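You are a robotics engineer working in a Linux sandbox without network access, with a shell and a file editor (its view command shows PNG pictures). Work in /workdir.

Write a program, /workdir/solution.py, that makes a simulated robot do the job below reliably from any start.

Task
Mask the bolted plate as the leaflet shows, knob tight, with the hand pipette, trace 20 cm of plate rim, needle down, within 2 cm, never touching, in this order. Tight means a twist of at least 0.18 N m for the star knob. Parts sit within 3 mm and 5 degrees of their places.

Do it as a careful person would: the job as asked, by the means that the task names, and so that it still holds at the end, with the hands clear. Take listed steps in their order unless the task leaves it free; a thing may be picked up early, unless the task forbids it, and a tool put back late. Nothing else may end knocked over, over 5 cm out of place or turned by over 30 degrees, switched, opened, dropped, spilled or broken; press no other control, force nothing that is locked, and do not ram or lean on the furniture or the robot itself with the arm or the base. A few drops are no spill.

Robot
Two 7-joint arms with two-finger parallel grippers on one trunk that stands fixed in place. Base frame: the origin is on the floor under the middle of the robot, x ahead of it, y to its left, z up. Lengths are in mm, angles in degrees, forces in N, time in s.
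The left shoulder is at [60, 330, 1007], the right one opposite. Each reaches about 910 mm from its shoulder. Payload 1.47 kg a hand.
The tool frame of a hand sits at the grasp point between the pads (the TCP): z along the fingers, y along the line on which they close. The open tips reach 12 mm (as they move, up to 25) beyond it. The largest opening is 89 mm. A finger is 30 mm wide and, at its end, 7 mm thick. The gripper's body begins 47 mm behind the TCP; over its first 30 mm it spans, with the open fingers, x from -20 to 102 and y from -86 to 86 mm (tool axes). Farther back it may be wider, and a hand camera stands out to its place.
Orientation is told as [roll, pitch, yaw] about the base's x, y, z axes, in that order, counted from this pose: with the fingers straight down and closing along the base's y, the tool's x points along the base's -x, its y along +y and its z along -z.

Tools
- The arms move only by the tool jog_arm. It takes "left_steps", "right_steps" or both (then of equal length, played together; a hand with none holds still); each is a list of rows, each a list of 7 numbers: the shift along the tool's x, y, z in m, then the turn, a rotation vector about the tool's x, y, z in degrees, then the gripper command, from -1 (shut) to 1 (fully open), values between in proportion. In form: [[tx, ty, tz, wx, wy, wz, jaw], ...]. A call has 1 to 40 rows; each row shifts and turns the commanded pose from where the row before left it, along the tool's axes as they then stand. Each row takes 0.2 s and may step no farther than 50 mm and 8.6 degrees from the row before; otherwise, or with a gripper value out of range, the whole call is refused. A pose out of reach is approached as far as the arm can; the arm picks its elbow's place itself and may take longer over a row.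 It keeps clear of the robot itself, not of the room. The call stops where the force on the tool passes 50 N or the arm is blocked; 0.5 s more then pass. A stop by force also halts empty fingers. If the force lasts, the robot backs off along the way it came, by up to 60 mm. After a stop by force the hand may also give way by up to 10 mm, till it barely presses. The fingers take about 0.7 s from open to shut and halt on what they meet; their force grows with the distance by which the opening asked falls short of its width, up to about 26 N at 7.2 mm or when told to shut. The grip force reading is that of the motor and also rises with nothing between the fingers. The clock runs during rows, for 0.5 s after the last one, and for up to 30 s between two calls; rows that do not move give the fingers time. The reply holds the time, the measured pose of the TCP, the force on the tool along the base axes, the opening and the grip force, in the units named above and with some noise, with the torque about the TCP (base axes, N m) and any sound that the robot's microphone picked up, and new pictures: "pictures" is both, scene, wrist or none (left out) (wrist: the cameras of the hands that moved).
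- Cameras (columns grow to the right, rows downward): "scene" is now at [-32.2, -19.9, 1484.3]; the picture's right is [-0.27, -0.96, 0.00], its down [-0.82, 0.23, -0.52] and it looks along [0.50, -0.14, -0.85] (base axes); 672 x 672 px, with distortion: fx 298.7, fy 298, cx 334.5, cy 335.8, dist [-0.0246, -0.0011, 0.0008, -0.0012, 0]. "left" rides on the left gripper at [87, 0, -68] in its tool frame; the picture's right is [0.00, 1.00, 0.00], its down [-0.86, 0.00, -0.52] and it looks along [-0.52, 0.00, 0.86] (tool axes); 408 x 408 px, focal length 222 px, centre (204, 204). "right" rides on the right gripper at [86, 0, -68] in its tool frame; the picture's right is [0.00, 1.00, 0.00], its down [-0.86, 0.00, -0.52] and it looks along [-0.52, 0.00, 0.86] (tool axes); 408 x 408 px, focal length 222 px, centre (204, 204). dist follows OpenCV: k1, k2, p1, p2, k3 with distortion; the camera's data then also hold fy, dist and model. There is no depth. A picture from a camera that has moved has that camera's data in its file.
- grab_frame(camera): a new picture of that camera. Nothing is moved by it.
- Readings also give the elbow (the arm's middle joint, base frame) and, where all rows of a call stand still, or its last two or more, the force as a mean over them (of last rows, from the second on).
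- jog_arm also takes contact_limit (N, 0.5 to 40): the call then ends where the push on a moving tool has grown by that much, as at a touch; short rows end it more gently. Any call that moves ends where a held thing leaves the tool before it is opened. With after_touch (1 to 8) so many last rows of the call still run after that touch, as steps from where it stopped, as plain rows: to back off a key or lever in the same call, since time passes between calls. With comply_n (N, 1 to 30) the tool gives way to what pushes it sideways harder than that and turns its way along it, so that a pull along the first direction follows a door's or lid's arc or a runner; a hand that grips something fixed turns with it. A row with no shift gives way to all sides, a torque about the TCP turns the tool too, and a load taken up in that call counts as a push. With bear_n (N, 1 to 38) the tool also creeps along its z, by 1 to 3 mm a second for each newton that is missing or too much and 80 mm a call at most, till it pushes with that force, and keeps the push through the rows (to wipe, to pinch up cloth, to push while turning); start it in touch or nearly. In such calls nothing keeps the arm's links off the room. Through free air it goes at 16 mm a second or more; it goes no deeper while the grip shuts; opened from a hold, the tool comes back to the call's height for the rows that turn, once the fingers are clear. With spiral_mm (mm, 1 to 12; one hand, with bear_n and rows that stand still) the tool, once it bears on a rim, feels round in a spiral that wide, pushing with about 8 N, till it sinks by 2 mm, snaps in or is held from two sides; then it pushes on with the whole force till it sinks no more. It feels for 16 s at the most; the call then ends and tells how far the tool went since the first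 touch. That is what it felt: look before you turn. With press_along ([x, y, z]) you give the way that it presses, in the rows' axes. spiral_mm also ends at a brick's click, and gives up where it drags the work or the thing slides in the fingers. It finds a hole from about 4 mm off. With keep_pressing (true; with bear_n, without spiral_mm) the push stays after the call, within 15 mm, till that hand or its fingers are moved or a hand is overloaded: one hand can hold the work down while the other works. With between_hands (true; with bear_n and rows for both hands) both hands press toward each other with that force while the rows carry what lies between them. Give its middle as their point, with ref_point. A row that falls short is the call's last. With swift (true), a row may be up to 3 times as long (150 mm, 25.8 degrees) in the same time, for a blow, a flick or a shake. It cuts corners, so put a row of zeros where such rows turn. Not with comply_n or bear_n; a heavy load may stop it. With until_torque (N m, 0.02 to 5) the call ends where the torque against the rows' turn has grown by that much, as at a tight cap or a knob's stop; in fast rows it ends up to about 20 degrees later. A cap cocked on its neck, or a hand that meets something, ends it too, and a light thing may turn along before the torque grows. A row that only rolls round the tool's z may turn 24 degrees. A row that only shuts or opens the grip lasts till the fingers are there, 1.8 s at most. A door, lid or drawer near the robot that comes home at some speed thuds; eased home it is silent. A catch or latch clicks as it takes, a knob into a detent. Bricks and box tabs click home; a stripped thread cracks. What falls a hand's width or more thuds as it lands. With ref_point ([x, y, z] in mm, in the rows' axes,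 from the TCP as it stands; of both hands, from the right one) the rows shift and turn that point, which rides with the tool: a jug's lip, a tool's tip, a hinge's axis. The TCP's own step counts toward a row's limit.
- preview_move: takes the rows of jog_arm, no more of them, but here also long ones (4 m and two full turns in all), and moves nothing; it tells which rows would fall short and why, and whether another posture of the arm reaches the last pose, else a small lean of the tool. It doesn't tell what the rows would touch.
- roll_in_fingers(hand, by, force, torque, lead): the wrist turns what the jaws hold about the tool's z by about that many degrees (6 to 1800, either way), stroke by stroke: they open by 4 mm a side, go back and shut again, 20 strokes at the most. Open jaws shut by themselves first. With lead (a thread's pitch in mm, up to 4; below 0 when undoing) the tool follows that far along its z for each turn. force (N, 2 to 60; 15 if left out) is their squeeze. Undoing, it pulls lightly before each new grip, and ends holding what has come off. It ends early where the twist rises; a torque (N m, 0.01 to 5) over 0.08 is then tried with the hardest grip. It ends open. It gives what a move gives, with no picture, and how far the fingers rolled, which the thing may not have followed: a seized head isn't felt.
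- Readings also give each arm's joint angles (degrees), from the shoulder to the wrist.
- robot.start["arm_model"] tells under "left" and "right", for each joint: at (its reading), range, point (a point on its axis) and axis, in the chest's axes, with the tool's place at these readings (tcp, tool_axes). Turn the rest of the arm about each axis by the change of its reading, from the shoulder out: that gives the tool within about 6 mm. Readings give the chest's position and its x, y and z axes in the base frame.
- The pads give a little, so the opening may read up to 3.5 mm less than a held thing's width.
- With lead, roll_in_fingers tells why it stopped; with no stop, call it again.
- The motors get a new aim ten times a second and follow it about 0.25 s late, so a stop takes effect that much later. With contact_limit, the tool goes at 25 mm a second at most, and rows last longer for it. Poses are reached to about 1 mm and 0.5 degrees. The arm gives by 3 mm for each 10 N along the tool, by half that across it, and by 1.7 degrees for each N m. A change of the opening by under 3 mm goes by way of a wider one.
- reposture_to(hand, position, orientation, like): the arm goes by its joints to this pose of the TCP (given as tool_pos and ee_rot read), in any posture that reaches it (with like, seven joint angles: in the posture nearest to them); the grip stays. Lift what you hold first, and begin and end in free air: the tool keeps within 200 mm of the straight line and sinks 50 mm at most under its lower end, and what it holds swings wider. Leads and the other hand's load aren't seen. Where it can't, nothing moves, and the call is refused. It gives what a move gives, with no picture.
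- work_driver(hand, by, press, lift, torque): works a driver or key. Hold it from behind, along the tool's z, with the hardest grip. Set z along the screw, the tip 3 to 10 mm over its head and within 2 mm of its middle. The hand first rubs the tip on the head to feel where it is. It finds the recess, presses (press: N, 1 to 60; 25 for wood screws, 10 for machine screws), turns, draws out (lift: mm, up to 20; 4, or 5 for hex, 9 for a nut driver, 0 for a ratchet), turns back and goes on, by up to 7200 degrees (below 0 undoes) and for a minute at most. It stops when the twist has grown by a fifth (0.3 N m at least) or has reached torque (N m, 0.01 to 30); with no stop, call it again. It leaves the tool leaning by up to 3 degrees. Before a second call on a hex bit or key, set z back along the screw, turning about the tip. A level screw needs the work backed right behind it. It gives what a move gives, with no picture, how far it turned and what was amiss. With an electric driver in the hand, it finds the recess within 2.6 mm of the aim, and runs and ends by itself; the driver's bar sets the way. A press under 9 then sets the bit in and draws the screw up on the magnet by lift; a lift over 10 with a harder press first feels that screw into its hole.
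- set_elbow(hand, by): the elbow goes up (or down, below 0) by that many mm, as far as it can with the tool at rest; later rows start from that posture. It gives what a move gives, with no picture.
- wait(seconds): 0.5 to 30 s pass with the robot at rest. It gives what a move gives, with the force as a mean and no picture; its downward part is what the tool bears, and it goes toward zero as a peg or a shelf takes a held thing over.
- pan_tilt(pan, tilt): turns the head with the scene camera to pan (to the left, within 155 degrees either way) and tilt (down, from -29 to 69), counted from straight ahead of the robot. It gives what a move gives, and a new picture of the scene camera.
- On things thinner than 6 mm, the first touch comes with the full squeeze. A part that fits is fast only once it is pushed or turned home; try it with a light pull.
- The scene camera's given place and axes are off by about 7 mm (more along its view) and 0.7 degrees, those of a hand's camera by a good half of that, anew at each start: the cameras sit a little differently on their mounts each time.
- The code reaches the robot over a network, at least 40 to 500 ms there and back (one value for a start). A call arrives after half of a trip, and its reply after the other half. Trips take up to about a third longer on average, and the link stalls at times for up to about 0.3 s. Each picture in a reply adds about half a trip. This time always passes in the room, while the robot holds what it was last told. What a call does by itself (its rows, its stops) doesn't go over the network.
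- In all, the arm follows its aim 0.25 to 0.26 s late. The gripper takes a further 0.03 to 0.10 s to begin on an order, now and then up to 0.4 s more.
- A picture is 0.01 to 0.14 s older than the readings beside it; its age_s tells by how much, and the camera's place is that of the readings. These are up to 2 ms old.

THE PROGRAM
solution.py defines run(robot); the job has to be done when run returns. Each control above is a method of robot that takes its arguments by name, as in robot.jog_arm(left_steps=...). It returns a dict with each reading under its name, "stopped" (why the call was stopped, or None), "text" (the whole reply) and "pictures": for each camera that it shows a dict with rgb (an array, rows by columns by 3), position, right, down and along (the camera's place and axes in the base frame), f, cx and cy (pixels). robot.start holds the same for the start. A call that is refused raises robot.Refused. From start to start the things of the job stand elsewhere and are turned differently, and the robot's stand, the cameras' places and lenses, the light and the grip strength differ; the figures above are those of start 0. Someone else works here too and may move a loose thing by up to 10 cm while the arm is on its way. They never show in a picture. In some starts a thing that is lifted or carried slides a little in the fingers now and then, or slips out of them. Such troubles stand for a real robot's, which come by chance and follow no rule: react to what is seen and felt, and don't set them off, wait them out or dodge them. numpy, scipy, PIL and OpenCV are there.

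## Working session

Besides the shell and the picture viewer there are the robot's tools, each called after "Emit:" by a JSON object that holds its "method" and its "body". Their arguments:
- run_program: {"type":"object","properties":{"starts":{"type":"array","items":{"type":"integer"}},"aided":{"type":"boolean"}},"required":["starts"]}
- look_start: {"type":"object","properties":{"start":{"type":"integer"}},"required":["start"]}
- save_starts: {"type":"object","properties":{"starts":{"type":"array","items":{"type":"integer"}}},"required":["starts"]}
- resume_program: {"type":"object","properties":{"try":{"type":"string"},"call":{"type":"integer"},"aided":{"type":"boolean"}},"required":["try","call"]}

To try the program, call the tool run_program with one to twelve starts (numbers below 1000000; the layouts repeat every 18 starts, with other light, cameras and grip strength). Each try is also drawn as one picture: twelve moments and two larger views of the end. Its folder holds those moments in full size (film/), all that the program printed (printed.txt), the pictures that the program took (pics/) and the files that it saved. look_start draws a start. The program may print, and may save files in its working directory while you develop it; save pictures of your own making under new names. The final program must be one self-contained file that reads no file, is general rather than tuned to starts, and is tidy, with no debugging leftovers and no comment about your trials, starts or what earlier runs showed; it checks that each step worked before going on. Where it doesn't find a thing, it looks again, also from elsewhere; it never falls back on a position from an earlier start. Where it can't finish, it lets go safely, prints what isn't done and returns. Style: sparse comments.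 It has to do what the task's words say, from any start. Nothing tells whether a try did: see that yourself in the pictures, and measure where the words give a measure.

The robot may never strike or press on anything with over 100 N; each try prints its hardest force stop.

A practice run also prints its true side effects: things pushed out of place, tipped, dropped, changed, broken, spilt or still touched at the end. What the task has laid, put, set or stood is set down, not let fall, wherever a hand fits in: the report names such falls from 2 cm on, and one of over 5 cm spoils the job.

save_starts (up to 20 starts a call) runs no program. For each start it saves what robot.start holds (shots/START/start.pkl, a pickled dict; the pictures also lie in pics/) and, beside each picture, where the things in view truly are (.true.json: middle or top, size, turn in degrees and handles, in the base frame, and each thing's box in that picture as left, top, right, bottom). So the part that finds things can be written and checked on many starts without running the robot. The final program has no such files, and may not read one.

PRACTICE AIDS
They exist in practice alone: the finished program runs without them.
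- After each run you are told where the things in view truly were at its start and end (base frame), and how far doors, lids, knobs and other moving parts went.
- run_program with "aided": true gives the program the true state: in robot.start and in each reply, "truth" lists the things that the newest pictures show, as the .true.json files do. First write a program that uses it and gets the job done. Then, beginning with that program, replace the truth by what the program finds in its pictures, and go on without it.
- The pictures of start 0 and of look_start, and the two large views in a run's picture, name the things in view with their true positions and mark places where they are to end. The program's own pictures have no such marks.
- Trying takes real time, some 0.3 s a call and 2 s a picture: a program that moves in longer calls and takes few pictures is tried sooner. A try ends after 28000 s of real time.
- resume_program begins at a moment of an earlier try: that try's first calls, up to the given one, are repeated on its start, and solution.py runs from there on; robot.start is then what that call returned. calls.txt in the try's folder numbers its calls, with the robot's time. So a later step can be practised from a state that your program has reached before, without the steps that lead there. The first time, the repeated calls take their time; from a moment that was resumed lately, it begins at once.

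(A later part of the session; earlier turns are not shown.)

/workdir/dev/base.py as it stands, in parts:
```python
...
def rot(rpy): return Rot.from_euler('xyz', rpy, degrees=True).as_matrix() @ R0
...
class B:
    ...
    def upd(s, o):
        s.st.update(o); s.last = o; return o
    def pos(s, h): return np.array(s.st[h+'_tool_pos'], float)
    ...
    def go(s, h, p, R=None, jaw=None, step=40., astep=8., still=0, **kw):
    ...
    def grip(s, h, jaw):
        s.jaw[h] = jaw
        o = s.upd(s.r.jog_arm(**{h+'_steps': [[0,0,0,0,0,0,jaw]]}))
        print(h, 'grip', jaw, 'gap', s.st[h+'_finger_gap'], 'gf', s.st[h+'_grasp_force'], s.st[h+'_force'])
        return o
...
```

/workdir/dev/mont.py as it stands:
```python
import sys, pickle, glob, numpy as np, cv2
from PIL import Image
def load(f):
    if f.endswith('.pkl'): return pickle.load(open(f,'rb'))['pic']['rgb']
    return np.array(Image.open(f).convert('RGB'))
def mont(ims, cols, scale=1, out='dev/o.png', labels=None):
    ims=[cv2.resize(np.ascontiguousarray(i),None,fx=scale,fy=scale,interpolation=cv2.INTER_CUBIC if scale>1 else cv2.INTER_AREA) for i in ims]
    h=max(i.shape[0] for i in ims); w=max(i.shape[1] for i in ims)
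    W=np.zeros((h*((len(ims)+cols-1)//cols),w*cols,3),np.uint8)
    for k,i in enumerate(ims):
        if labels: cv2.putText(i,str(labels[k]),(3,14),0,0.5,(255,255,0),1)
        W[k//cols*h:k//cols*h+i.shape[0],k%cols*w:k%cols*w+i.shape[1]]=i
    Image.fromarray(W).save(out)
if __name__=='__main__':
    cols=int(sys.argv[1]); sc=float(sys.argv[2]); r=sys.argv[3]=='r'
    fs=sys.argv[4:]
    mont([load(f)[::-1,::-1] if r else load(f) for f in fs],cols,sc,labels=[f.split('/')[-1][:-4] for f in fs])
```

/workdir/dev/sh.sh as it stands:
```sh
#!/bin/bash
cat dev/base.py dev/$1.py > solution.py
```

View /workdir/dev/o.png

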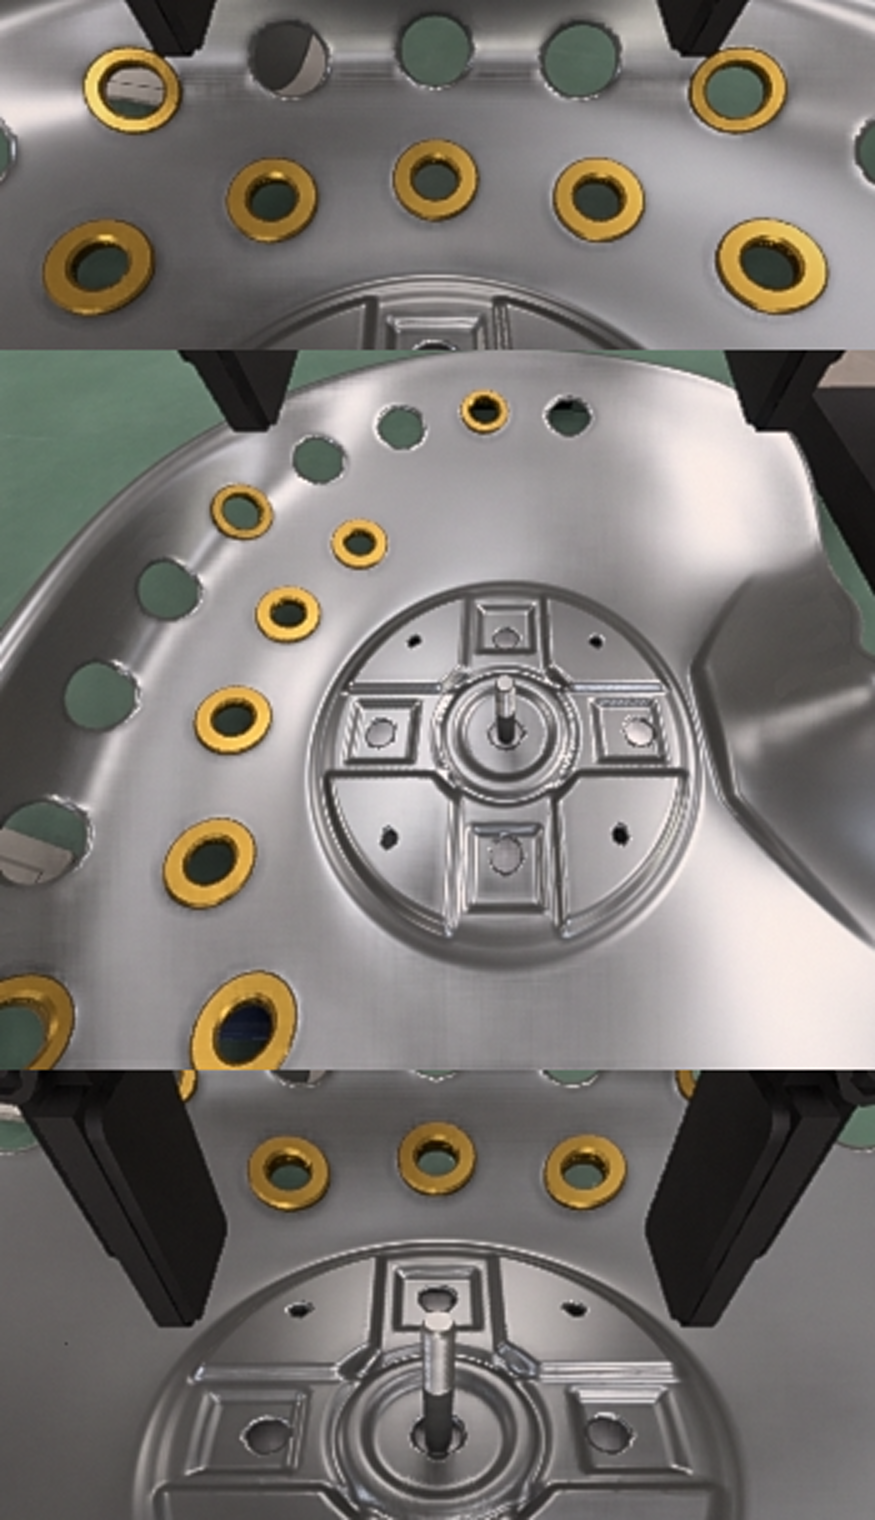

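```bash
cd /workdir; cat > dev/ba1.py <<'EOF'
import sys; sys.path.insert(0,'dev')
from base import *
import glob
from scipy.optimize import least_squares
from scipy import ndimage as ndi
from mont import mont
V=[pickle.load(open(f,'rb')) for f in sorted(glob.glob('runs/003_start0/v_p*.pkl'))]
def camRt(p): return np.column_stack([p['right'],p['down'],p['along']]), np.array(p['position'])
def rings(p):
    im=p['rgb'].astype(float)
    y=(im[...,0]+im[...,1])/2-im[...,2]
    hsv=cv2.cvtColor(p['rgb'],cv2.COLOR_RGB2HSV)
    m=((hsv[...,0]>10)&(hsv[...,0]<32)&(hsv[...,1]>100)&(hsv[...,2]>50)).astype(np.uint8)
    cs,_=cv2.findContours(m,cv2.RETR_EXTERNAL,cv2.CHAIN_APPROX_NONE)
    out=[]
    for c in cs:
        if cv2.contourArea(c)<100: continue
        (cx,cy),(a,b),an=cv2.fitEllipse(c)
        if abs(cv2.contourArea(c)/(np.pi*a*b/4)-1)>.05 or min(a,b)/max(a,b)<.4: continue
        t=np.linspace(0,2*np.pi,40,endpoint=False); an=np.radians(an)
        E=np.array([[np.cos(an),-np.sin(an)],[np.sin(an),np.cos(an)]])
        P=(E@np.array([a/2*np.cos(t),b/2*np.sin(t)])).T+[cx,cy]; N=(E@np.array([b*np.cos(t),a*np.sin(t)])).T; N/=np.linalg.norm(N,axis=1)[:,None]
        s=np.arange(-2,4,.1); Q=P[:,None]+N[:,None]*s[None,:,None]
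        pr=ndi.map_coordinates(y,[Q[...,1],Q[...,0]],order=1)
        hi=pr[:,:15].max(1); lo=pr[:,-10:].mean(1)
        f=np.clip((pr-lo[:,None])/(hi-lo)[:,None],0,1); f[np.arange(len(s))[None]<pr[:,:15].argmax(1)[:,None]]=1
        e=P+N*(s[0]+f.sum(1)*.1)[:,None]
        if e.min()<3 or e.max()>404: continue
        out.append((np.array([cx,cy]),e))
    return out
def proj(X,Rc,t,f=222.1,c=203.5):
    q=(X-t)@Rc; return q[...,:2]/q[...,2:]*f+c
D=[rings(v['pic']) for v in V]
# initial from view 1
def ray(p,uv):
    Rc,t=camRt(p); return t,Rc@np.r_[(uv-203.5)/222.1,1]
init=[]
for c,e in D[0]:
    t,d=ray(V[0]['pic'],c); init.append(t+d*(775-t[2])/d[2])
init=np.array(init); print(init.round(1))
obs=[]
for i,(v,d) in enumerate(zip(V,D)):
    Rc,t=camRt(v['pic']); u=proj(init,Rc,t)
    for c,e in d:
        k=np.linalg.norm(u-c,axis=1).argmin()
        if np.linalg.norm(u[k]-c)<35: obs.append((i,k,c,e))
print(len(obs))
n=len(init)
def cam(i,x):
    Rc,t=camRt(V[i]['pic']); return Rc@Rot.from_rotvec(x[3:6]/100).as_matrix(), t+Rc@x[:3]
def res(x,full=False):
    r=[]; C=[cam(i,x) for i in range(len(V))]
    for i,k,c,e in obs:
        Rc,t=C[i]; g=x[9+6*k:15+6*k]; nn=np.array([g[3],g[4],1]); nn/=np.linalg.norm(nn)
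        uv=(e-203.5)/(222.1+x[6]); uv=uv*(1+x[7]/100*(uv**2).sum(1))[:,None]
        d=np.c_[uv,np.ones(len(e))]@Rc.T
        s=((g[:3]-t)@nn)/(d@nn); X=t+d*s[:,None]
        r.append((np.linalg.norm(X-g[:3],axis=1)-g[5])*222/s-x[8])
    return r if full else np.concatenate(r)
def res0(x):
    return np.concatenate([proj(x[3*k:3*k+3],*camRt(V[i]['pic']))-c for i,k,c,e in obs])
init=least_squares(res0,init.ravel(),loss='soft_l1').x.reshape(-1,3)
x0=np.r_[np.zeros(9),np.c_[init,np.zeros((n,2)),np.full(n,13.)].ravel()]
s=least_squares(res,x0,loss='soft_l1',f_scale=.3); x=s.x
np.set_printoptions(suppress=True,linewidth=150)
print(x[:9].round(3),'rms',s.fun.std())
G=x[9:].reshape(-1,6)
for g in G: print((g[:3]-[413,-150,0]).round(2),g[3:5].round(3),'tilt',np.degrees(np.arctan(np.hypot(*g[3:5]))).round(1),'r',g[5].round(2))
r=res(x,True)
for i in range(len(V)): print(i,[round(float(np.sqrt((a**2).mean())),2) for a,o in zip(r,obs) if o[0]==i])
pickle.dump((x,G),open('dev/ba1.pkl','wb'))
EOF
python3 dev/ba1.py
```

```text
[[ 561.4  -39.9  775. ]
 [ 560.7 -258.1  775. ]
 [ 532.1 -149.6  775. ]
 [ 524.9  -96.6  775. ]
 [ 522.2 -203.7  775. ]
 [ 495.5  -49.2  775. ]
 [ 495.3 -249.8  775. ]
 [ 431.1   52.8  775. ]
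 [ 430.9 -351.2  775. ]]
116/workdir/dev/ba1.py:26: RuntimeWarning: invalid value encountered in divide
  f=np.clip((pr-lo[:,None])/(hi-lo)[:,None],0,1); f[np.arange(len(s))[None]<pr[:,:15].argmax(1)[:,None]]=1
Traceback (most recent call last):
  File "/workdir/dev/ba1.py", line 64, in <module>
    s=least_squares(res,x0,loss='soft_l1',f_scale=.3); x=s.x
ValueError: Residuals are not finite in the initial point.
```

```bash
cd /workdir; sed -i 's/if e.min()<3 or e.max()>404: continue/if not np.isfinite(e).all() or e.min()<3 or e.max()>404: continue/' dev/ba1.py; python3 dev/ba1.py 2>&1 | tail -30
```

```text
 [ 430.9 -351.2  775. ]]
115
[ 0.643 -3.256 -0.477 -0.247 -0.209  0.102  0.341 -0.095 -0.07 ] rms 0.3404007166331689
[132.77 100.1  804.63] [-0.924 -0.459] tilt 45.9 r 14.29
[132.28 -98.91 804.89] [-0.77   0.426] tilt 41.4 r 14.2
[113.27   0.43 782.72] [-0.473 -0.005] tilt 25.3 r 14.16
[104.4   53.22 782.78] [-0.448 -0.148] tilt 25.3 r 14.18
[104.12 -52.3  782.94] [-0.438  0.12 ] tilt 24.4 r 14.2
[ 78.26  98.35 783.13] [-0.315 -0.268] tilt 22.5 r 14.17
[ 78.02 -97.35 783.22] [-0.328  0.226] tilt 21.7 r 14.23
[ 14.03 185.23 805.45] [-0.119 -0.472] tilt 26.0 r 14.32
[  13.65 -183.61  805.84] [-0.123  0.465] tilt 25.7 r 14.33
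0 [0.1, 0.13, 0.05, 1.81, 0.06, 0.06, 0.06, 0.14, 0.13]
1 [0.17, 0.15, 0.15, 0.24, 0.17, 0.28, 0.19, 0.23, 0.25]
2 [0.19, 0.2, 0.2, 0.57, 0.47]
3 [0.15, 0.18, 0.21, 0.16, 0.18]
4 [0.32, 0.28, 0.18, 0.14, 0.3]
5 [0.25, 0.23, 0.27]
6 [0.18, 0.21, 0.18]
7 [0.19, 0.2, 0.08, 0.13, 0.11, 0.12, 0.22, 0.13, 0.11]
8 [0.3, 0.13, 0.21, 0.2, 0.2, 0.22, 0.18]
9 [0.25, 0.23, 0.14, 0.2, 0.18, 0.15, 0.2]
10 [0.2, 0.13, 0.12, 0.12, 0.08, 0.19]
11 [0.16, 0.15, 0.13, 0.13, 0.15, 0.24, 0.19]
12 [0.15, 0.17, 0.15, 1.77, 0.24, 0.1, 0.21, 0.2, 0.21]
13 [0.17, 0.18, 0.25, 0.23, 0.16, 0.22]
14 [0.14, 0.11, 0.1, 0.08, 0.08, 0.14, 0.14]
15 [0.16, 0.19, 1.64, 0.18, 0.14, 0.18, 0.22, 0.14]
16 [0.17, 0.2, 0.21]
17 [0.17, 0.28, 0.19, 0.11, 0.21, 0.22, 0.22]
```

```bash
cd /workdir; cat > dev/kin.py <<'EOF'
import sys; sys.path.insert(0,'dev')
from base import *
import glob
np.set_printoptions(suppress=True,linewidth=150,precision=2)
d=pickle.load(open('shots/0/start.pkl','rb'))
def fk(m,q):
    R=np.eye(3); t=np.zeros(3); P=[];A=[]
    for i in range(7):
        a=R@np.array(m['axis'][i]); a/=np.linalg.norm(a); p=R@np.array(m['point'][i])+t; P.append(p);A.append(a)
        Ri=Rot.from_rotvec(a*np.radians(q[i]-m['at'][i])).as_matrix()
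        R=Ri@R; t=Ri@(t-p)+p
    return R@m['tcp']+t, R@np.array(m['tool_axes']).T, np.array(P),np.array(A)
for h in ('left','right'):
    m=d['arm_model'][h]
    print(h); 
    for a in fk(m,np.zeros(7)): print(a)
for f in sorted(glob.glob('runs/003_start0/v_*.pkl'))[::3]:
    v=pickle.load(open(f,'rb')); h='left' if '_b' in f else 'right'; st=v['st']
    p,R,P,A=fk(d['arm_model'][h],st[h+'_joint angles'])
    print(p+[0,0,1007]-st[h+'_tool_pos'], np.degrees(Rot.from_matrix(R@rot(st[h+'_ee_rot']).T).as_rotvec()))
EOF
python3 dev/kin.py
cat > dev/ba2.py <<'EOF'
exec(open('dev/ba1.py').read().split('def res(x')[0])
x1,G=pickle.load(open('dev/ba1.pkl','rb'))
np.set_printoptions(suppress=True,linewidth=150)
def geo(x):
    # x[9:12] centre x(unused),y,yaw ; x[12] thickness ; pairs
    g=x[13:].reshape(-1,6); out=[]
    for k,(j,s) in enumerate([(0,1),(0,-1),(1,0),(2,1),(2,-1),(3,1),(3,-1),(4,1),(4,-1)]):
        a=g[j]; c=np.array([a[0],a[1]*s,a[2]]); n=np.array([a[3],a[4]*s,1]); Rz=Rot.from_rotvec([0,0,x[11]/100]).as_matrix()
        out.append((Rz@c+[413,x[10],0],Rz@n/np.linalg.norm(n),a[5]))
    return out
def res(x,full=False):
    r=[]; C=[cam(i,x) for i in range(len(V))]; g=geo(x)
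    for i,k,c,e in obs:
        Rc,t=C[i]; cc,nn,rad=g[k]
        d=np.c_[(e-203.5)/(222.1),np.ones(len(e))]@Rc.T
        rr=[]
        for hh in (0,x[12]):
            c2=cc-nn*hh; s=((c2-t)@nn)/(d@nn); X=t+d*s[:,None]
            rr.append((np.linalg.norm(X-c2,axis=1)-rad)*222/s-x[8])
        r.append(np.minimum(*rr))
    return r if full else np.concatenate(r)
g0=G[[0,2,3,5,7]]-[413,-150,0,0,0,0]
x=np.r_[x1[:9],0,-150,0,1.5,g0.ravel()]
for it in range(2):
    s=least_squares(res,x,loss='cauchy',f_scale=.2); x=s.x
    r=res(x,True); obs=[o for o,a in zip(obs,r) if np.sqrt((a**2).mean())<.4]
print(x[:13].round(3),s.fun.std(),len(obs))
for g in x[13:].reshape(-1,6): print(g.round(3),np.degrees(np.arctan(np.hypot(*g[3:5]))).round(1))
pickle.dump((x,[cam(i,x) for i in range(len(V))]),open('dev/ba2.pkl','wb'))
EOF
python3 dev/ba2.py 2>&1 | tail -7
```

```text
left
[-41.13 329.93 882.26]
[[-1.  0.  0.]
 [-0. -1. -0.]
 [ 0. -0.  1.]]
[[ 60.   330.     0.  ]
 [ 60.   330.     0.  ]
 [ 60.04 329.96 293.  ]
 [112.46 329.96 292.99]
 [ 34.94 329.95 635.46]
 [ 34.94 329.95 635.46]
 [-41.13 329.93 732.46]]
[[ 0.  0. -1.]
 [-0.  1.  0.]
 [-0. -0. -1.]
 [-0.  1.  0.]
 [ 0.  0. -1.]
 [-0.  1.  0.]
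 [-0.  0. -1.]]
right
[ -41.06 -329.97  882.1 ]
[[-1. -0. -0.]
 [ 0. -1.  0.]
 [-0.  0.  1.]]
[[  60.   -330.      0.  ]
 [  60.   -330.      0.  ]
 [  59.93 -330.    292.95]
 [ 112.5  -330.01  292.97]
 [  34.98 -329.98  635.4 ]
 [  34.98 -329.98  635.4 ]
 [ -41.02 -329.99  732.3 ]]
[[ 0.  0.  1.]
 [-0.  1.  0.]
 [-0.  0.  1.]
 [ 0.  1. -0.]
 [-0.  0.  1.]
 [ 0.  1. -0.]
 [-0.  0.  1.]]
[-0.3  -0.03 -0.03] [0.02 0.05 0.02]
[ 0.23 -0.18  0.43] [ 0.   -0.03  0.04]
[ 0.14  0.01 -0.2 ] [ 0.01 -0.02 -0.01]
[ 0.45 -0.19  0.19] [ 0.01 -0.06 -0.05]
[-0.09  0.12  0.14] [-0.07  0.02  0.02]
[ 0.72 -0.26  0.64] [ 0.04 -0.08 -0.12]
[-0.37  0.13 -0.11] [-0.    0.09  0.05]
[0.23 0.13 0.51] [ 0.03  0.01 -0.05]
[ 0.36 -0.41 -0.04] [-0.07 -0.   -0.12]
[ 0.02 -0.15  0.05] [-0.01  0.07 -0.02]
[-0.34  0.69  0.23] [ 0.09 -0.04  0.06]
115
[     0.704     -3.256     -0.032     -0.245     -0.23       0.103 -17819.871  19979.299      0.066  -4819.875   -149.377     -0.117      1.688] 0.180270388068025 110
[132.114  99.307 805.167  -0.902  -0.447  13.942] 45.2
[   113.035 -18847.464    783.333     -0.433 -15210.927     13.85 ] 90.0
[104.02   52.686 783.51   -0.398  -0.129  13.915] 22.7
[ 78.025  97.725 783.818  -0.291  -0.226  13.926] 20.2
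[ 13.798 184.102 806.459  -0.082  -0.425  14.055] 23.4
```

```bash
cd /workdir; cat > dev/stud.py <<'EOF'
import sys; sys.path.insert(0,'dev')
from base import *
import glob
from mont import mont
V=[pickle.load(open(f,'rb')) for f in sorted(glob.glob('runs/003_start0/v_p*.pkl'))]
x,C=pickle.load(open('dev/ba2.pkl','rb'))
def proj(X,Rc,t,f=222.1,c=203.5):
    q=(X-t)@Rc; return q[...,:2]/q[...,2:]*f+c
sx,sy,zt=map(float,sys.argv[1:4])
ims=[]
for i in (2,3,4,8,13,16,17,11):
    u=proj(np.array([sx,sy,zt-15]),*C[i]); S=8 if i!=16 else 4; w=200//S
    M=np.array([[S,0,-S*(u[0]-w)],[0,S,-S*(u[1]-w)]])
    im=cv2.warpAffine(V[i]['pic']['rgb'],M,(400,400),flags=cv2.INTER_CUBIC)
    a=np.linspace(0,2*np.pi,12,endpoint=False)
    for z,col in ((zt,(255,0,0)),(zt-20,(0,255,0)),(zt-40,(0,0,255))):
        P=proj(np.c_[sx+4*np.cos(a),sy+4*np.sin(a),a*0+z],*C[i])@M[:,:2].T+M[:,2]
        for p in P: cv2.circle(im,tuple(p.round().astype(int)),1,col,-1)
    ims.append(im)
mont(ims,4)
EOF
python3 dev/stud.py 413 -149.4 808
```

```text
(no output)
```

View /workdir/dev/o.png

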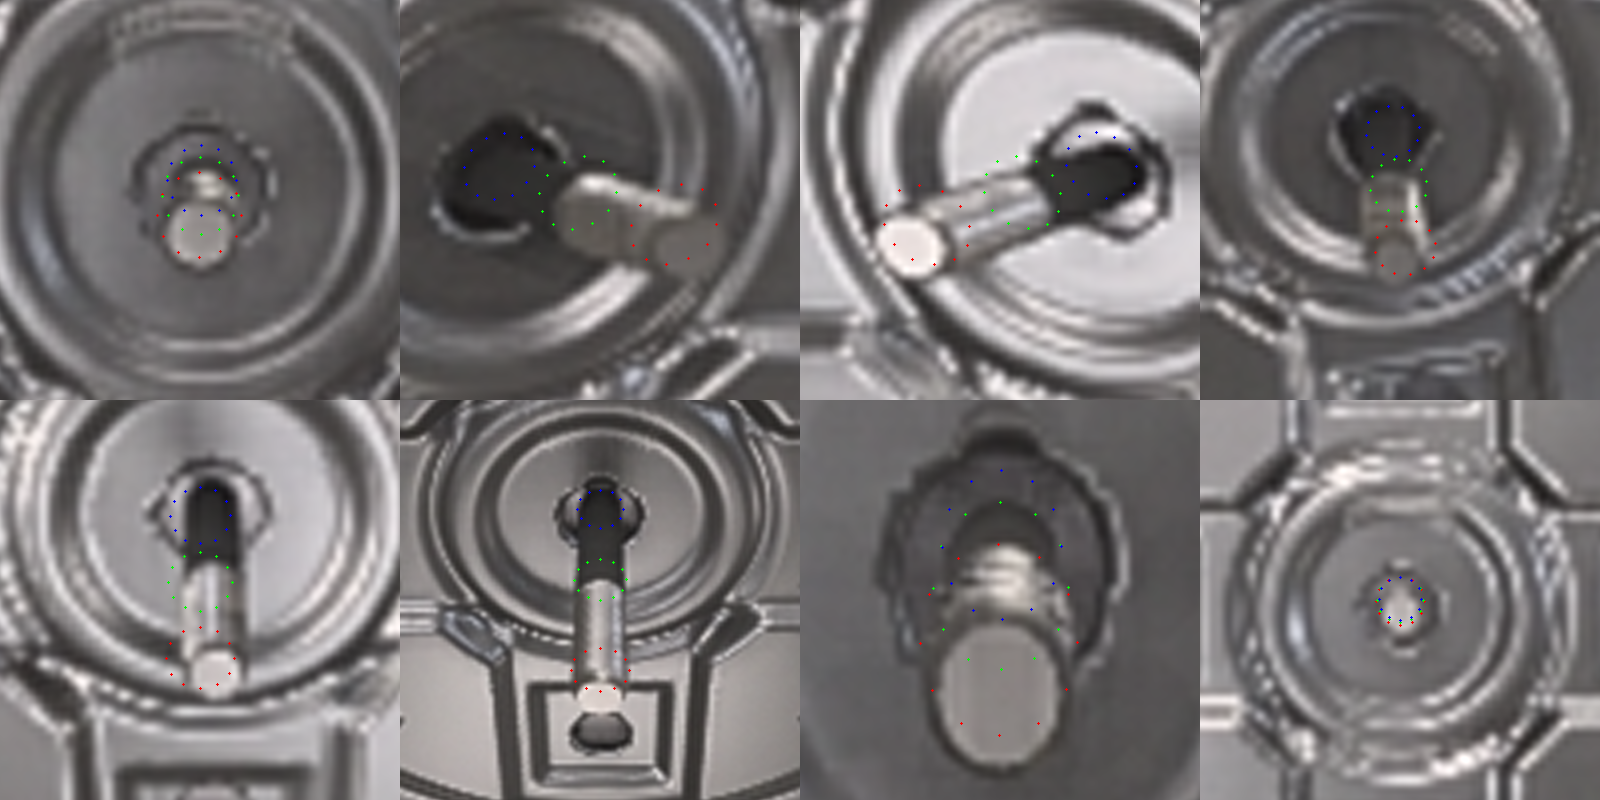

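```bash
cd /workdir; cat > dev/rim.py <<'EOF'
import sys; sys.path.insert(0,'dev')
from base import *
import glob
from mont import mont
from scipy.optimize import least_squares
from scipy import ndimage as ndi
from scipy.interpolate import CubicSpline
from scipy.spatial import cKDTree
np.set_printoptions(suppress=True,linewidth=150,precision=2)
V=[pickle.load(open(f,'rb')) for f in sorted(glob.glob('runs/003_start0/v_p*.pkl'))]
x,C=pickle.load(open('dev/ba2.pkl','rb'))
def proj(X,Rc,t,f=222.1,c=203.5):
    q=(X-t)@Rc; return q[...,:2]/q[...,2:]*f+c
o={2:(201,235),3:(289,247),4:(112,248),8:(195,257),13:(213,272),16:(200,297),17:(199,298),11:(201,211)}
U={i:proj(np.array([413,-149.4,793]),*C[i])+(np.array(v)-200)/(8 if i!=16 else 4) for i,v in o.items()}
s=least_squares(lambda X:np.concatenate([proj(X,*C[i])-u for i,u in U.items()]),[413,-150,808.]); print('stud top',s.x,s.fun)
# more views
for f in sorted(glob.glob('runs/003_start0/v_k0[0-3].pkl')):
    v=pickle.load(open(f,'rb')); p=v['pic']; V.append(v)
    Rc=np.column_stack([p['right'],p['down'],p['along']]); C.append((Rc@Rot.from_rotvec(x[3:6]/100).as_matrix(), p['position']+Rc@x[:3]))
E=[]
for v in V:
    im=cv2.GaussianBlur(v['pic']['rgb'].astype(np.float32),(0,0),.7)
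    g=(im[...,1]-im[...,0])/(im.sum(2)+30)
    m=(g>.035).astype(np.uint8)
    n,l,st,_=cv2.connectedComponentsWithStats(m); m=np.isin(l,[k for k in range(1,n) if st[k,4]>1200]).astype(np.uint8)
    cs,_=cv2.findContours(m,cv2.RETR_LIST,cv2.CHAIN_APPROX_NONE)
    P=np.vstack([c[:,0] for c in cs]) if cs else np.zeros((0,2))
    P=P[(P.min(1)>2)&(P.max(1)<405)] if len(P) else P
    dark=cv2.dilate((im.max(2)<48).astype(np.uint8),np.ones((7,7)))
    E.append(P[dark[P[:,1].astype(int),P[:,0].astype(int)]==0].astype(float))
th=np.radians([0,15,30,45,60,75,90,105,120,130,140,150,160,170,180])
c0=np.array([413,-149.4])
def curve(p,t):
    n=len(th); r=CubicSpline(th,p[:n],bc_type='clamped')(abs(t)); z=CubicSpline(th,p[n:2*n],bc_type='clamped')(abs(t))
    return np.c_[c0[0]+r*np.cos(t),c0[1]+r*np.sin(t),z]
T=np.linspace(-np.pi,np.pi,721)
def dist(p,i,P):
    X=curve(p,T); Rc,t=C[i]; q=(X-t)@Rc; ok=q[:,2]>30
    u=q[:,:2]/np.maximum(q[:,2:],30)*222.1+203.5; tg=np.gradient(u,axis=0); tg/=np.linalg.norm(tg,axis=1)[:,None]+1e-9
    d,k=cKDTree(u).query(P); nn=np.c_[tg[:,1],-tg[:,0]]
    sd=((P-u[k])*nn[k]).sum(1)
    return sd-.5-p[-1]*222/np.linalg.norm(q[k],axis=1), k
r0=[175,178,190,205,218,228,236,245,252,250,228,190,165,150,150]; z0=[840]*5+[838,830,820,812,805,805,805,805,815,825]
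p=np.r_[r0,z0,3.].astype(float)
for thr in (22,14,8,5,3,2):
    sel=[P[abs(dist(p,i,P)[0])<thr] if len(P) else P for i,P in enumerate(E)]
    sel=[P[cKDTree(proj(curve(p,T),*C[i])).query(P)[0]<thr+8][::2] if len(P) else P for i,P in enumerate(sel)]
    n=len(th)
    s=least_squares(lambda p:np.concatenate([dist(p,i,P)[0] for i,P in enumerate(sel) if len(P)]+[np.diff(p[n:2*n],2)*.1,[(p[-1]-3)*.5]]),p,loss='soft_l1',f_scale=1); p=s.x
    print(thr,s.fun.std(),len(s.fun))
print(np.degrees(th));print(p[:n]);print(p[n:2*n],p[-1])
pickle.dump((th,p),open('dev/rim.pkl','wb'))
ims=[]
for i in (0,1,3,4,6,7,12,13,14,17,19,20):
    im=V[i]['pic']['rgb'].copy()
    for u in sel[i]: im[int(u[1]),int(u[0])]=(0,0,255)
    for u in proj(curve(p,T[::4]),*C[i]):
        if 0<u.min() and u.max()<407: im[int(u[1]+.5),int(u[0]+.5)]=(255,0,0)
    ims.append(im[::-1,::-1])
mont(ims,4,1.1)
EOF
python3 dev/rim.py
```

```text
stud top [ 414.72 -149.38  811.36] [-0.23  0.27 -0.06  0.08  0.03  0.06 -0.19  0.45  0.22 -0.03  0.01 -0.01  0.01 -0.37 -0.11  0.09]
22 5.9605912715614675 5678
14 3.8929611073789885 5291
8 2.0817309924070693 4783
5 1.2900945561105046 4487
3 0.9280786389336282 4261
2 0.7514489160541762 4050
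[  0.  15.  30.  45.  60.  75.  90. 105. 120. 130. 140. 150. 160. 170. 180.]
[172.66 178.71 191.38 204.23 217.17 228.75 237.45 244.41 247.07 249.07 229.88 198.75 175.71 149.5  141.93]
[839.69 837.21 832.07 827.64 821.81 817.99 816.91 824.13 808.15 801.1  788.19 772.73 783.7  801.62 814.05] -3.9573054861184986
```

View /workdir/dev/o.png

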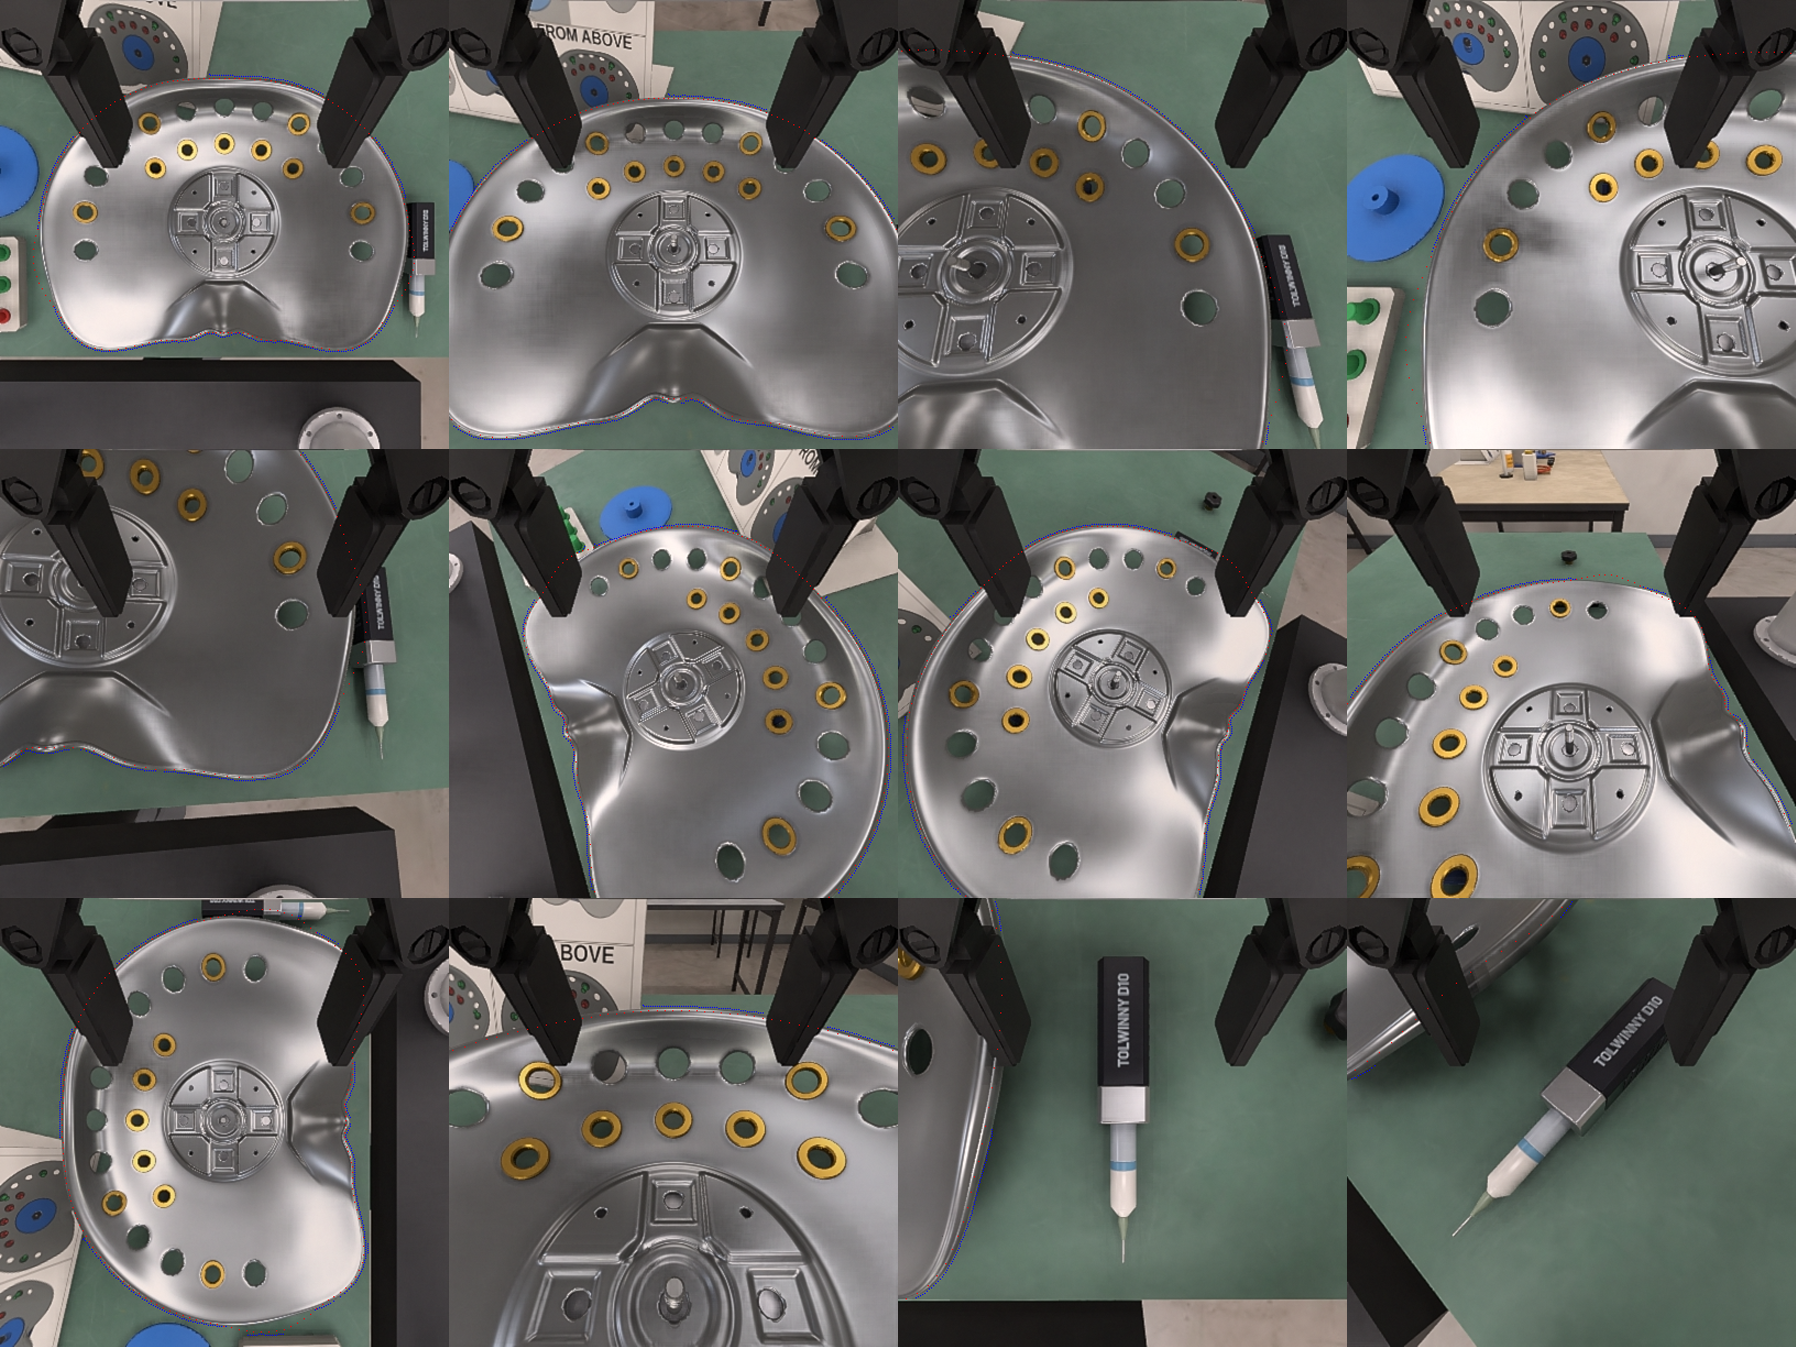

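```bash
cd /workdir; sed -i 's/nn=np.c_\[tg\[:,1\],-tg\[:,0\]\]/nn=-np.c_[tg[:,1],-tg[:,0]]/; s/^r0=.*/r0=[172,178,191,204,217,228,237,243,247,247,230,198,175,150,142]; z0=[839,837,832,827,822,817,810,802,793,788,785,785,790,801,814]/; s/for thr in (22,14,8,5,3,2)/for thr in (10,8,5,3,2)/' dev/rim.py; python3 dev/rim.py
cat > dev/e3.py <<'EOF'
def run(robot):
    b = B(robot)
    b.go('left', [400,450,1050])
    o=b.upd(robot.reposture_to(hand='right', position=[400,-400,950], orientation=[0,0,180], like=[-10,-20,0,120,0,60,0])); print(o['text'])
    h='right'
    b.grip(h,-1)
    Rr=rot([0,0,180])
    def probe(x,y,z0,R):
        b.go(h,[x,y,z0+15],R)
        o=b.upd(robot.jog_arm(right_steps=[[0,0,.002,0,0,0,-1]]*25,contact_limit=3))
        p=b.pos(h); print('PROBE',round(x,1),round(y,1),p,o['stopped'],o['right_force'])
        b.go(h,[x,y,z0+40],R)
    probe(520,-520,770,Rr)
    b.go(h,[413,-400,900],Rr)
    for th,r,z in [(120,247,800),(105,243,808),(90,237,815),(75,228,822),(60,217,828),(45,204,832),(30,191,836),(15,178,840),(0,172,843)]:
        for dr in (6,-4):
            probe(413+(r+dr)*np.cos(np.radians(th)),-149.4-(r+dr)*np.sin(np.radians(th)),z+24,rot([0,0,180-th+90]))
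    b.go(h,[414.7,-149.4,900],Rr)
    probe(414.7,-149.4,835,Rr)
    for x,y in [(460,-150),(480,-150),(414,-240),(414,-280),(330,-280),(330,-220),(330,-150),(300,-150)]:
        b.go(h,[x,y,870],Rr); probe(x,y,812 if y<-200 or x>400 else 830,Rr)
    o=b.upd(robot.preview_move(right_steps=[[0,.9,-.1,0,0,0,-1]])); print(o)
EOF
dev/sh.sh e3
```

```text
stud top [ 414.72 -149.38  811.36] [-0.23  0.27 -0.06  0.08  0.03  0.06 -0.19  0.45  0.22 -0.03  0.01 -0.01  0.01 -0.37 -0.11  0.09]
10 1.8583258050520162 4553
8 1.3942701426437099 4720
5 0.9548983674835448 4602
3 0.7560819835538082 4504
2 0.6624149245772786 4398
[  0.  15.  30.  45.  60.  75.  90. 105. 120. 130. 140. 150. 160. 170. 180.]
[172.29 178.4  191.25 204.08 217.33 229.22 236.91 239.77 247.5  249.51 230.92 199.05 176.11 149.94 143.1 ]
[840.37 837.72 832.42 827.9  821.85 817.33 815.21 812.77 807.97 800.21 786.75 772.2  783.24 801.15 812.25] 2.436810274793857
```

Emit:
{"method": "run_program", "body": {"starts": [0], "aided": true}}

```text
start 0: the program ran to its end; ended at 192 s after 98 calls; force stops 0; side effects: none; picture: runs/004_start0/film.png
truly, at the start (base frame, mm): masking disc middle [495.0, 219.0, 751.0], turned -85.0 degrees; star knob middle [416.0, -610.0, 752.0], turned -111.0 degrees; masking bung middle [270.0, 282.0, 762.0], turned -89.0 degrees; masking bung middle [271.0, 234.0, 762.0], turned -89.0 degrees; masking bung middle [272.0, 186.0, 762.0], turned -89.0 degrees; masking bung middle [318.0, 283.0, 762.0], turned -89.0 degrees; masking bung middle [319.0, 235.0, 762.0], turned -89.0 degrees; masking bung middle [320.0, 187.0, 762.0], turned -89.0 degrees; masking bung middle [366.0, 285.0, 762.0], turned -89.0 degrees; masking bung middle [367.0, 237.0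, 762.0], turned -89.0 degrees; masking bung middle [368.0, 189.0, 762.0], turned -89.0 degrees; hand pipette middle [343.0, -444.0, 757.0], turned -90.0 degrees; bolted seat plate middle [413.0, -150.0, 791.0], turned -90.0 degrees; plug rack middle [319.0, 235.0, 748.0], turned -89.0 degrees; leaflet middle [732.0, 76.0, 873.0], turned -102.0 degrees
truly, at the end (base frame, mm): masking disc middle [495.0, 219.0, 751.0], turned -85.0 degrees; masking bung middle [270.0, 282.0, 762.0], turned -89.0 degrees; masking bung middle [271.0, 234.0, 762.0], turned -89.0 degrees; masking bung middle [272.0, 186.0, 762.0], turned -89.0 degrees; masking bung middle [318.0, 283.0, 762.0], turned -89.0 degrees; masking bung middle [319.0, 235.0, 762.0], turned -89.0 degrees; masking bung middle [320.0, 187.0, 762.0], turned -89.0 degrees; masking bung middle [366.0, 285.0, 762.0], turned -89.0 degrees; masking bung middle [367.0, 237.0, 762.0], turned -89.0 degrees; masking bung middle [368.0, 189.0, 762.0], turned -89.0 degrees; hand pipette middle [343.0, -444.0, 757.0], turned -90.0 degrees; bolted seat plate middle [413.0, -150.0, 791.0], turned -90.0 degrees; plug rack middle [319.0, 235.0, 748.0], turned -89.0 degrees
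xt': 'right hand would fall short: row 1 (row 1: the arm is stretched; short by 73.0 mm and 0.0 degrees; no clear posture reaches the last pose from here; it does with the tool turned by [-21.0, -21.0, 0.0] degrees about the base axes)', 'right hand would fall short': 'row 1 (row 1: the arm is stretched; short by 73.0 mm and 0.0 degrees; no clear posture reaches the last pose from here; it does with the tool turned by [-21.0, -21.0, 0.0] degrees about the base axes)', 'truth': [{'name': 'masking disc', 'centre': [495.0, 219.0, 751.0], 'size': [148.0, 148.0, 22.0], 'yaw': -85.0, 'tilt': 0, 'foot_top_z': [740.0, 762.0]}, {'name': 'star knob', 'centre': [416.0, -610.0, 752.0], 'size': [33.0, 39.0, 23.0], 'yaw': -111.0, 'tilt': 0, 'foot_top_z': [740.0, 763.0]}, {'name': 'masking bung', 'centre': [270.0, 282.0, 762.0], 'size': [23.0, 23.0, 32.0], 'yaw': -89.0, 'tilt': 0, 'foot_top_z': [746.0, 779.0]}, {'name': 'masking bung', 'centre': [271.0, 234.0, 762.0], 'size': [23.0, 23.0, 32.0], 'yaw': -89.0, 'tilt': 0, 'foot_top_z': [746.0, 778.0]}, {'name': 'masking bung', 'centre': [272.0, 186.0, 762.0], 'size': [23.0, 23.0, 32.0], 'yaw': -89.0, 'tilt': 0, 'foot_top_z': [746.0, 779.0]}, {'name': 'masking bung', 'centre': [318.0, 283.0, 762.0], 'size': [23.0, 23.0, 32.0], 'yaw': -89.0, 'tilt': 0, 'foot_top_z': [746.0, 779.0]}, {'name': 'masking bung', 'centre': [319.0, 235.0, 762.0], 'size': [23.0, 23.0, 32.0], 'yaw': -89.0, 'tilt': 0, 'foot_top_z': [746.0, 778.0]}, {'name': 'masking bung', 'centre': [320.0, 187.0, 762.0], 'size': [26.0, 26.0, 32.0], 'yaw': -89.0, 'tilt': 0, 'foot_top_z': [746.0, 779.0]}, {'name': 'masking bung', 'centre': [366.0, 285.0, 762.0], 'size': [26.0, 26.0, 32.0], 'yaw': -89.0, 'tilt': 0, 'foot_top_z': [746.0, 779.0]}, {'name': 'masking bung', 'centre': [367.0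, 237.0, 762.0], 'size': [26.0, 26.0, 32.0], 'yaw': -89.0, 'tilt': 0, 'foot_top_z': [746.0, 778.0]}, {'name': 'masking bung', 'centre': [368.0, 189.0, 762.0], 'size': [26.0, 26.0, 32.0], 'yaw': -89.0, 'tilt': 0, 'foot_top_z': [746.0, 779.0]}, {'name': 'hand pipette', 'centre': [343.0, -444.0, 757.0], 'size': [34.0, 34.0, 205.0], 'yaw': -90.0, 'tilt': 90, 'foot_top_z': [740.0, 774.0]}, {'name': 'bolted seat plate', 'centre': [413.0, -150.0, 791.0], 'size': [477.0, 353.0, 103.0], 'yaw': -90.0, 'tilt': 0, 'foot_top_z': [740.0, 843.0]}, {'name': 'plug rack', 'centre': [319.0, 235.0, 748.0], 'size': [144.0, 144.0, 16.0], 'yaw': -89.0, 'tilt': 0, 'foot_top_z': [740.0, 756.0]}], 'pictures': {}}
```

```bash
cd /workdir; f=runs/004_start0/printed.txt; sed -n 2,22p $f | grep -v ^left | cut -c1-200; grep PROBE $f | cut -c1-220; tail -1 $f | cut -c1-100
```

```text
time_s: 5.1
right_tool_pos: [400.0, -400.4, 949.8]
right_ee_rot: [0.2, 0.1, 179.9]
right_force: [0.6, -0.2, 0.6]
right_torque: [-0.02, 0.03, -0.02]
right_finger_gap: 88.9
right_grasp_force: 0.1
right_joint angles: [-9.3, -22.9, -2.1, 142.3, -1.1, 60.4, -10.7]
right_elbow: [-4.4, -321.9, 1295.8]
chest position: [0.1, 0.1, 1007.2]
chest axes: [[1.0, 0.0, 0.0], [0.0, 1.0, 0.0], [0.0, 0.0, 1.0]]
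head pan, tilt: [-15.9, 58.5]
right grip -1 gap 0.0 gf 20.1 [-0.6, -0.4, 0.9]
PROBE 520 -520 [ 520.  -519.4  764.3] stopped in row 12 (right hand): the force on the tool changed by as much as was asked; the commanded pose now lies on the row's line, as far along as the tool got [0.1, -0.2, -0.4]
PROBE 286.5 -368.5 [ 286.9 -368.2  832.2] stopped in row 5 (right hand): the force on the tool changed by as much as was asked; the commanded pose now lies on the row's line, as far along as the tool got [-0.8, -0.1, 0.1
PROBE 291.5 -359.8 [ 292.3 -359.7  838.7] stopped in row 3 (right hand): the force on the tool changed by as much as was asked; the commanded pose now lies on the row's line, as far along as the tool got [-0.3, -0.6, 1.4
PROBE 348.6 -389.9 [ 348.8 -390.5  833.7] stopped in row 9 (right hand): the force on the tool changed by as much as was asked; the commanded pose now lies on the row's line, as far along as the tool got [0.4, 0.7, 0.1]
PROBE 351.1 -380.3 [ 351.5 -379.5  843.8] stopped in row 3 (right hand): the force on the tool changed by as much as was asked; the commanded pose now lies on the row's line, as far along as the tool got [-0.4, -0.5, -0.
PROBE 413.0 -392.4 [ 413.7 -392.5  837.7] stopped in row 10 (right hand): the force on the tool changed by as much as was asked; the commanded pose now lies on the row's line, as far along as the tool got [-0.3, 0.2, -0.
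PROBE 413.0 -382.4 [ 413.4 -383.   845.3] stopped in row 7 (right hand): the force on the tool changed by as much as was asked; the commanded pose now lies on the row's line, as far along as the tool got [0.9, 0.5, 0.6]
PROBE 473.6 -375.4 [ 473.5 -375.9  843.5] stopped in row 11 (right hand): the force on the tool changed by as much as was asked; the commanded pose now lies on the row's line, as far along as the tool got [0.8, -0.7, 0.3
PROBE 471.0 -365.8 [ 470.9 -366.4  847.9] stopped in row 9 (right hand): the force on the tool changed by as much as was asked; the commanded pose now lies on the row's line, as far along as the tool got [-0.1, -0.3, -0.
PROBE 524.5 -342.5 [ 523.9 -344.3  846.1] stopped in row 13 (right hand): the force on the tool changed by as much as was asked; the commanded pose now lies on the row's line, as far along as the tool got [-0.6, -1.0, 0.
PROBE 519.5 -333.9 [ 518.7 -333.4  851.7] stopped in row 9 (right hand): the force on the tool changed by as much as was asked; the commanded pose now lies on the row's line, as far along as the tool got [-0.2, 0.4, 1.1]
PROBE 561.5 -297.9 [ 561.6 -299.1  852.9] stopped in row 12 (right hand): the force on the tool changed by as much as was asked; the commanded pose now lies on the row's line, as far along as the tool got [0.5, -0.5, 0.7
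PROBE 554.4 -290.8 [ 555.5 -290.8  856.5] stopped in row 9 (right hand): the force on the tool changed by as much as was asked; the commanded pose now lies on the row's line, as far along as the tool got [-0.5, 0.8, 0.2]
PROBE 583.6 -247.9 [ 584.3 -248.5  857.8] stopped in row 11 (right hand): the force on the tool changed by as much as was asked; the commanded pose now lies on the row's line, as far along as the tool got [0.2, 0.8, 1.1]
PROBE 574.9 -242.9 [ 576.2 -243.   861.7] stopped in row 9 (right hand): the force on the tool changed by as much as was asked; the commanded pose now lies on the row's line, as far along as the tool got [-0.4, 0.3, -1.1
PROBE 590.7 -197.0 [ 592.  -196.4  862.1] stopped in row 12 (right hand): the force on the tool changed by as much as was asked; the commanded pose now lies on the row's line, as far along as the tool got [1.4, 0.2, 0.2]
PROBE 581.1 -194.4 [ 581.4 -195.1  865.8] stopped in row 10 (right hand): the force on the tool changed by as much as was asked; the commanded pose now lies on the row's line, as far along as the tool got [0.6, -0.2, 1.0
PROBE 591.0 -149.4 [ 591.3 -149.3  862.3] stopped in row 13 (right hand): the force on the tool changed by as much as was asked; the commanded pose now lies on the row's line, as far along as the tool got [0.3, -0.1, 1.0
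PROBE 581.0 -149.4 [ 582.2 -150.4  866.8] stopped in row 11 (right hand): the force on the tool changed by as much as was asked; the commanded pose now lies on the row's line, as far along as the tool got [1.5, -1.2, 0.1
PROBE 414.7 -149.4 [ 415.7 -149.5  835.5] stopped in row 10 (right hand): the force on the tool changed by as much as was asked; the commanded pose now lies on the row's line, as far along as the tool got [0.1, -0.7, -0.
PROBE 460 -150 [ 460.  -148.9  794.4] stopped in row 18 (right hand): the force on the tool changed by as much as was asked; the commanded pose now lies on the row's line, as far along as the tool got [-0.2, 0.4, 0.7]
PROBE 480 -150 [ 478.6 -148.6  794.6] stopped in row 18 (right hand): the force on the tool changed by as much as was asked; the commanded pose now lies on the row's line, as far along as the tool got [-0.2, -0.2, 0.2]
PROBE 414 -240 [ 413.7 -238.5  795.8] stopped in row 18 (right hand): the force on the tool changed by as much as was asked; the commanded pose now lies on the row's line, as far along as the tool got [-1.6, 0.2, 0.5]
PROBE 414 -280 [ 413.8 -280.4  806.2] stopped in row 13 (right hand): the force on the tool changed by as much as was asked; the commanded pose now lies on the row's line, as far along as the tool got [0.1, 0.0, 0.3]
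PROBE 330 -280 [ 330.3 -279.6  806.9] stopped in row 12 (right hand): the force on the tool changed by as much as was asked; the commanded pose now lies on the row's line, as far along as the tool got [0.0, -0.6, 1.4]
PROBE 330 -220 [ 329.6 -220.8  794.6] stopped in row 18 (right hand): the force on the tool changed by as much as was asked; the commanded pose now lies on the row's line, as far along as the tool got [-0.1, -0.1, 0.3]
PROBE 330 -150 [ 332.5 -149.6  804.5] stopped in row 23 (right hand): the force on the tool changed by as much as was asked; the commanded pose now lies on the row's line, as far along as the tool got [1.0, -0.9, 2.5]
PROBE 300 -150 [ 301.3 -149.9  828. ] stopped in row 11 (right hand): the force on the tool changed by as much as was asked; the commanded pose now lies on the row's line, as far along as the tool got [0.7, -0.6, 0.6]
{'stopped': None, 'text': 'right hand would fall short: row 1 (row 1: the arm is stretched; short by
```

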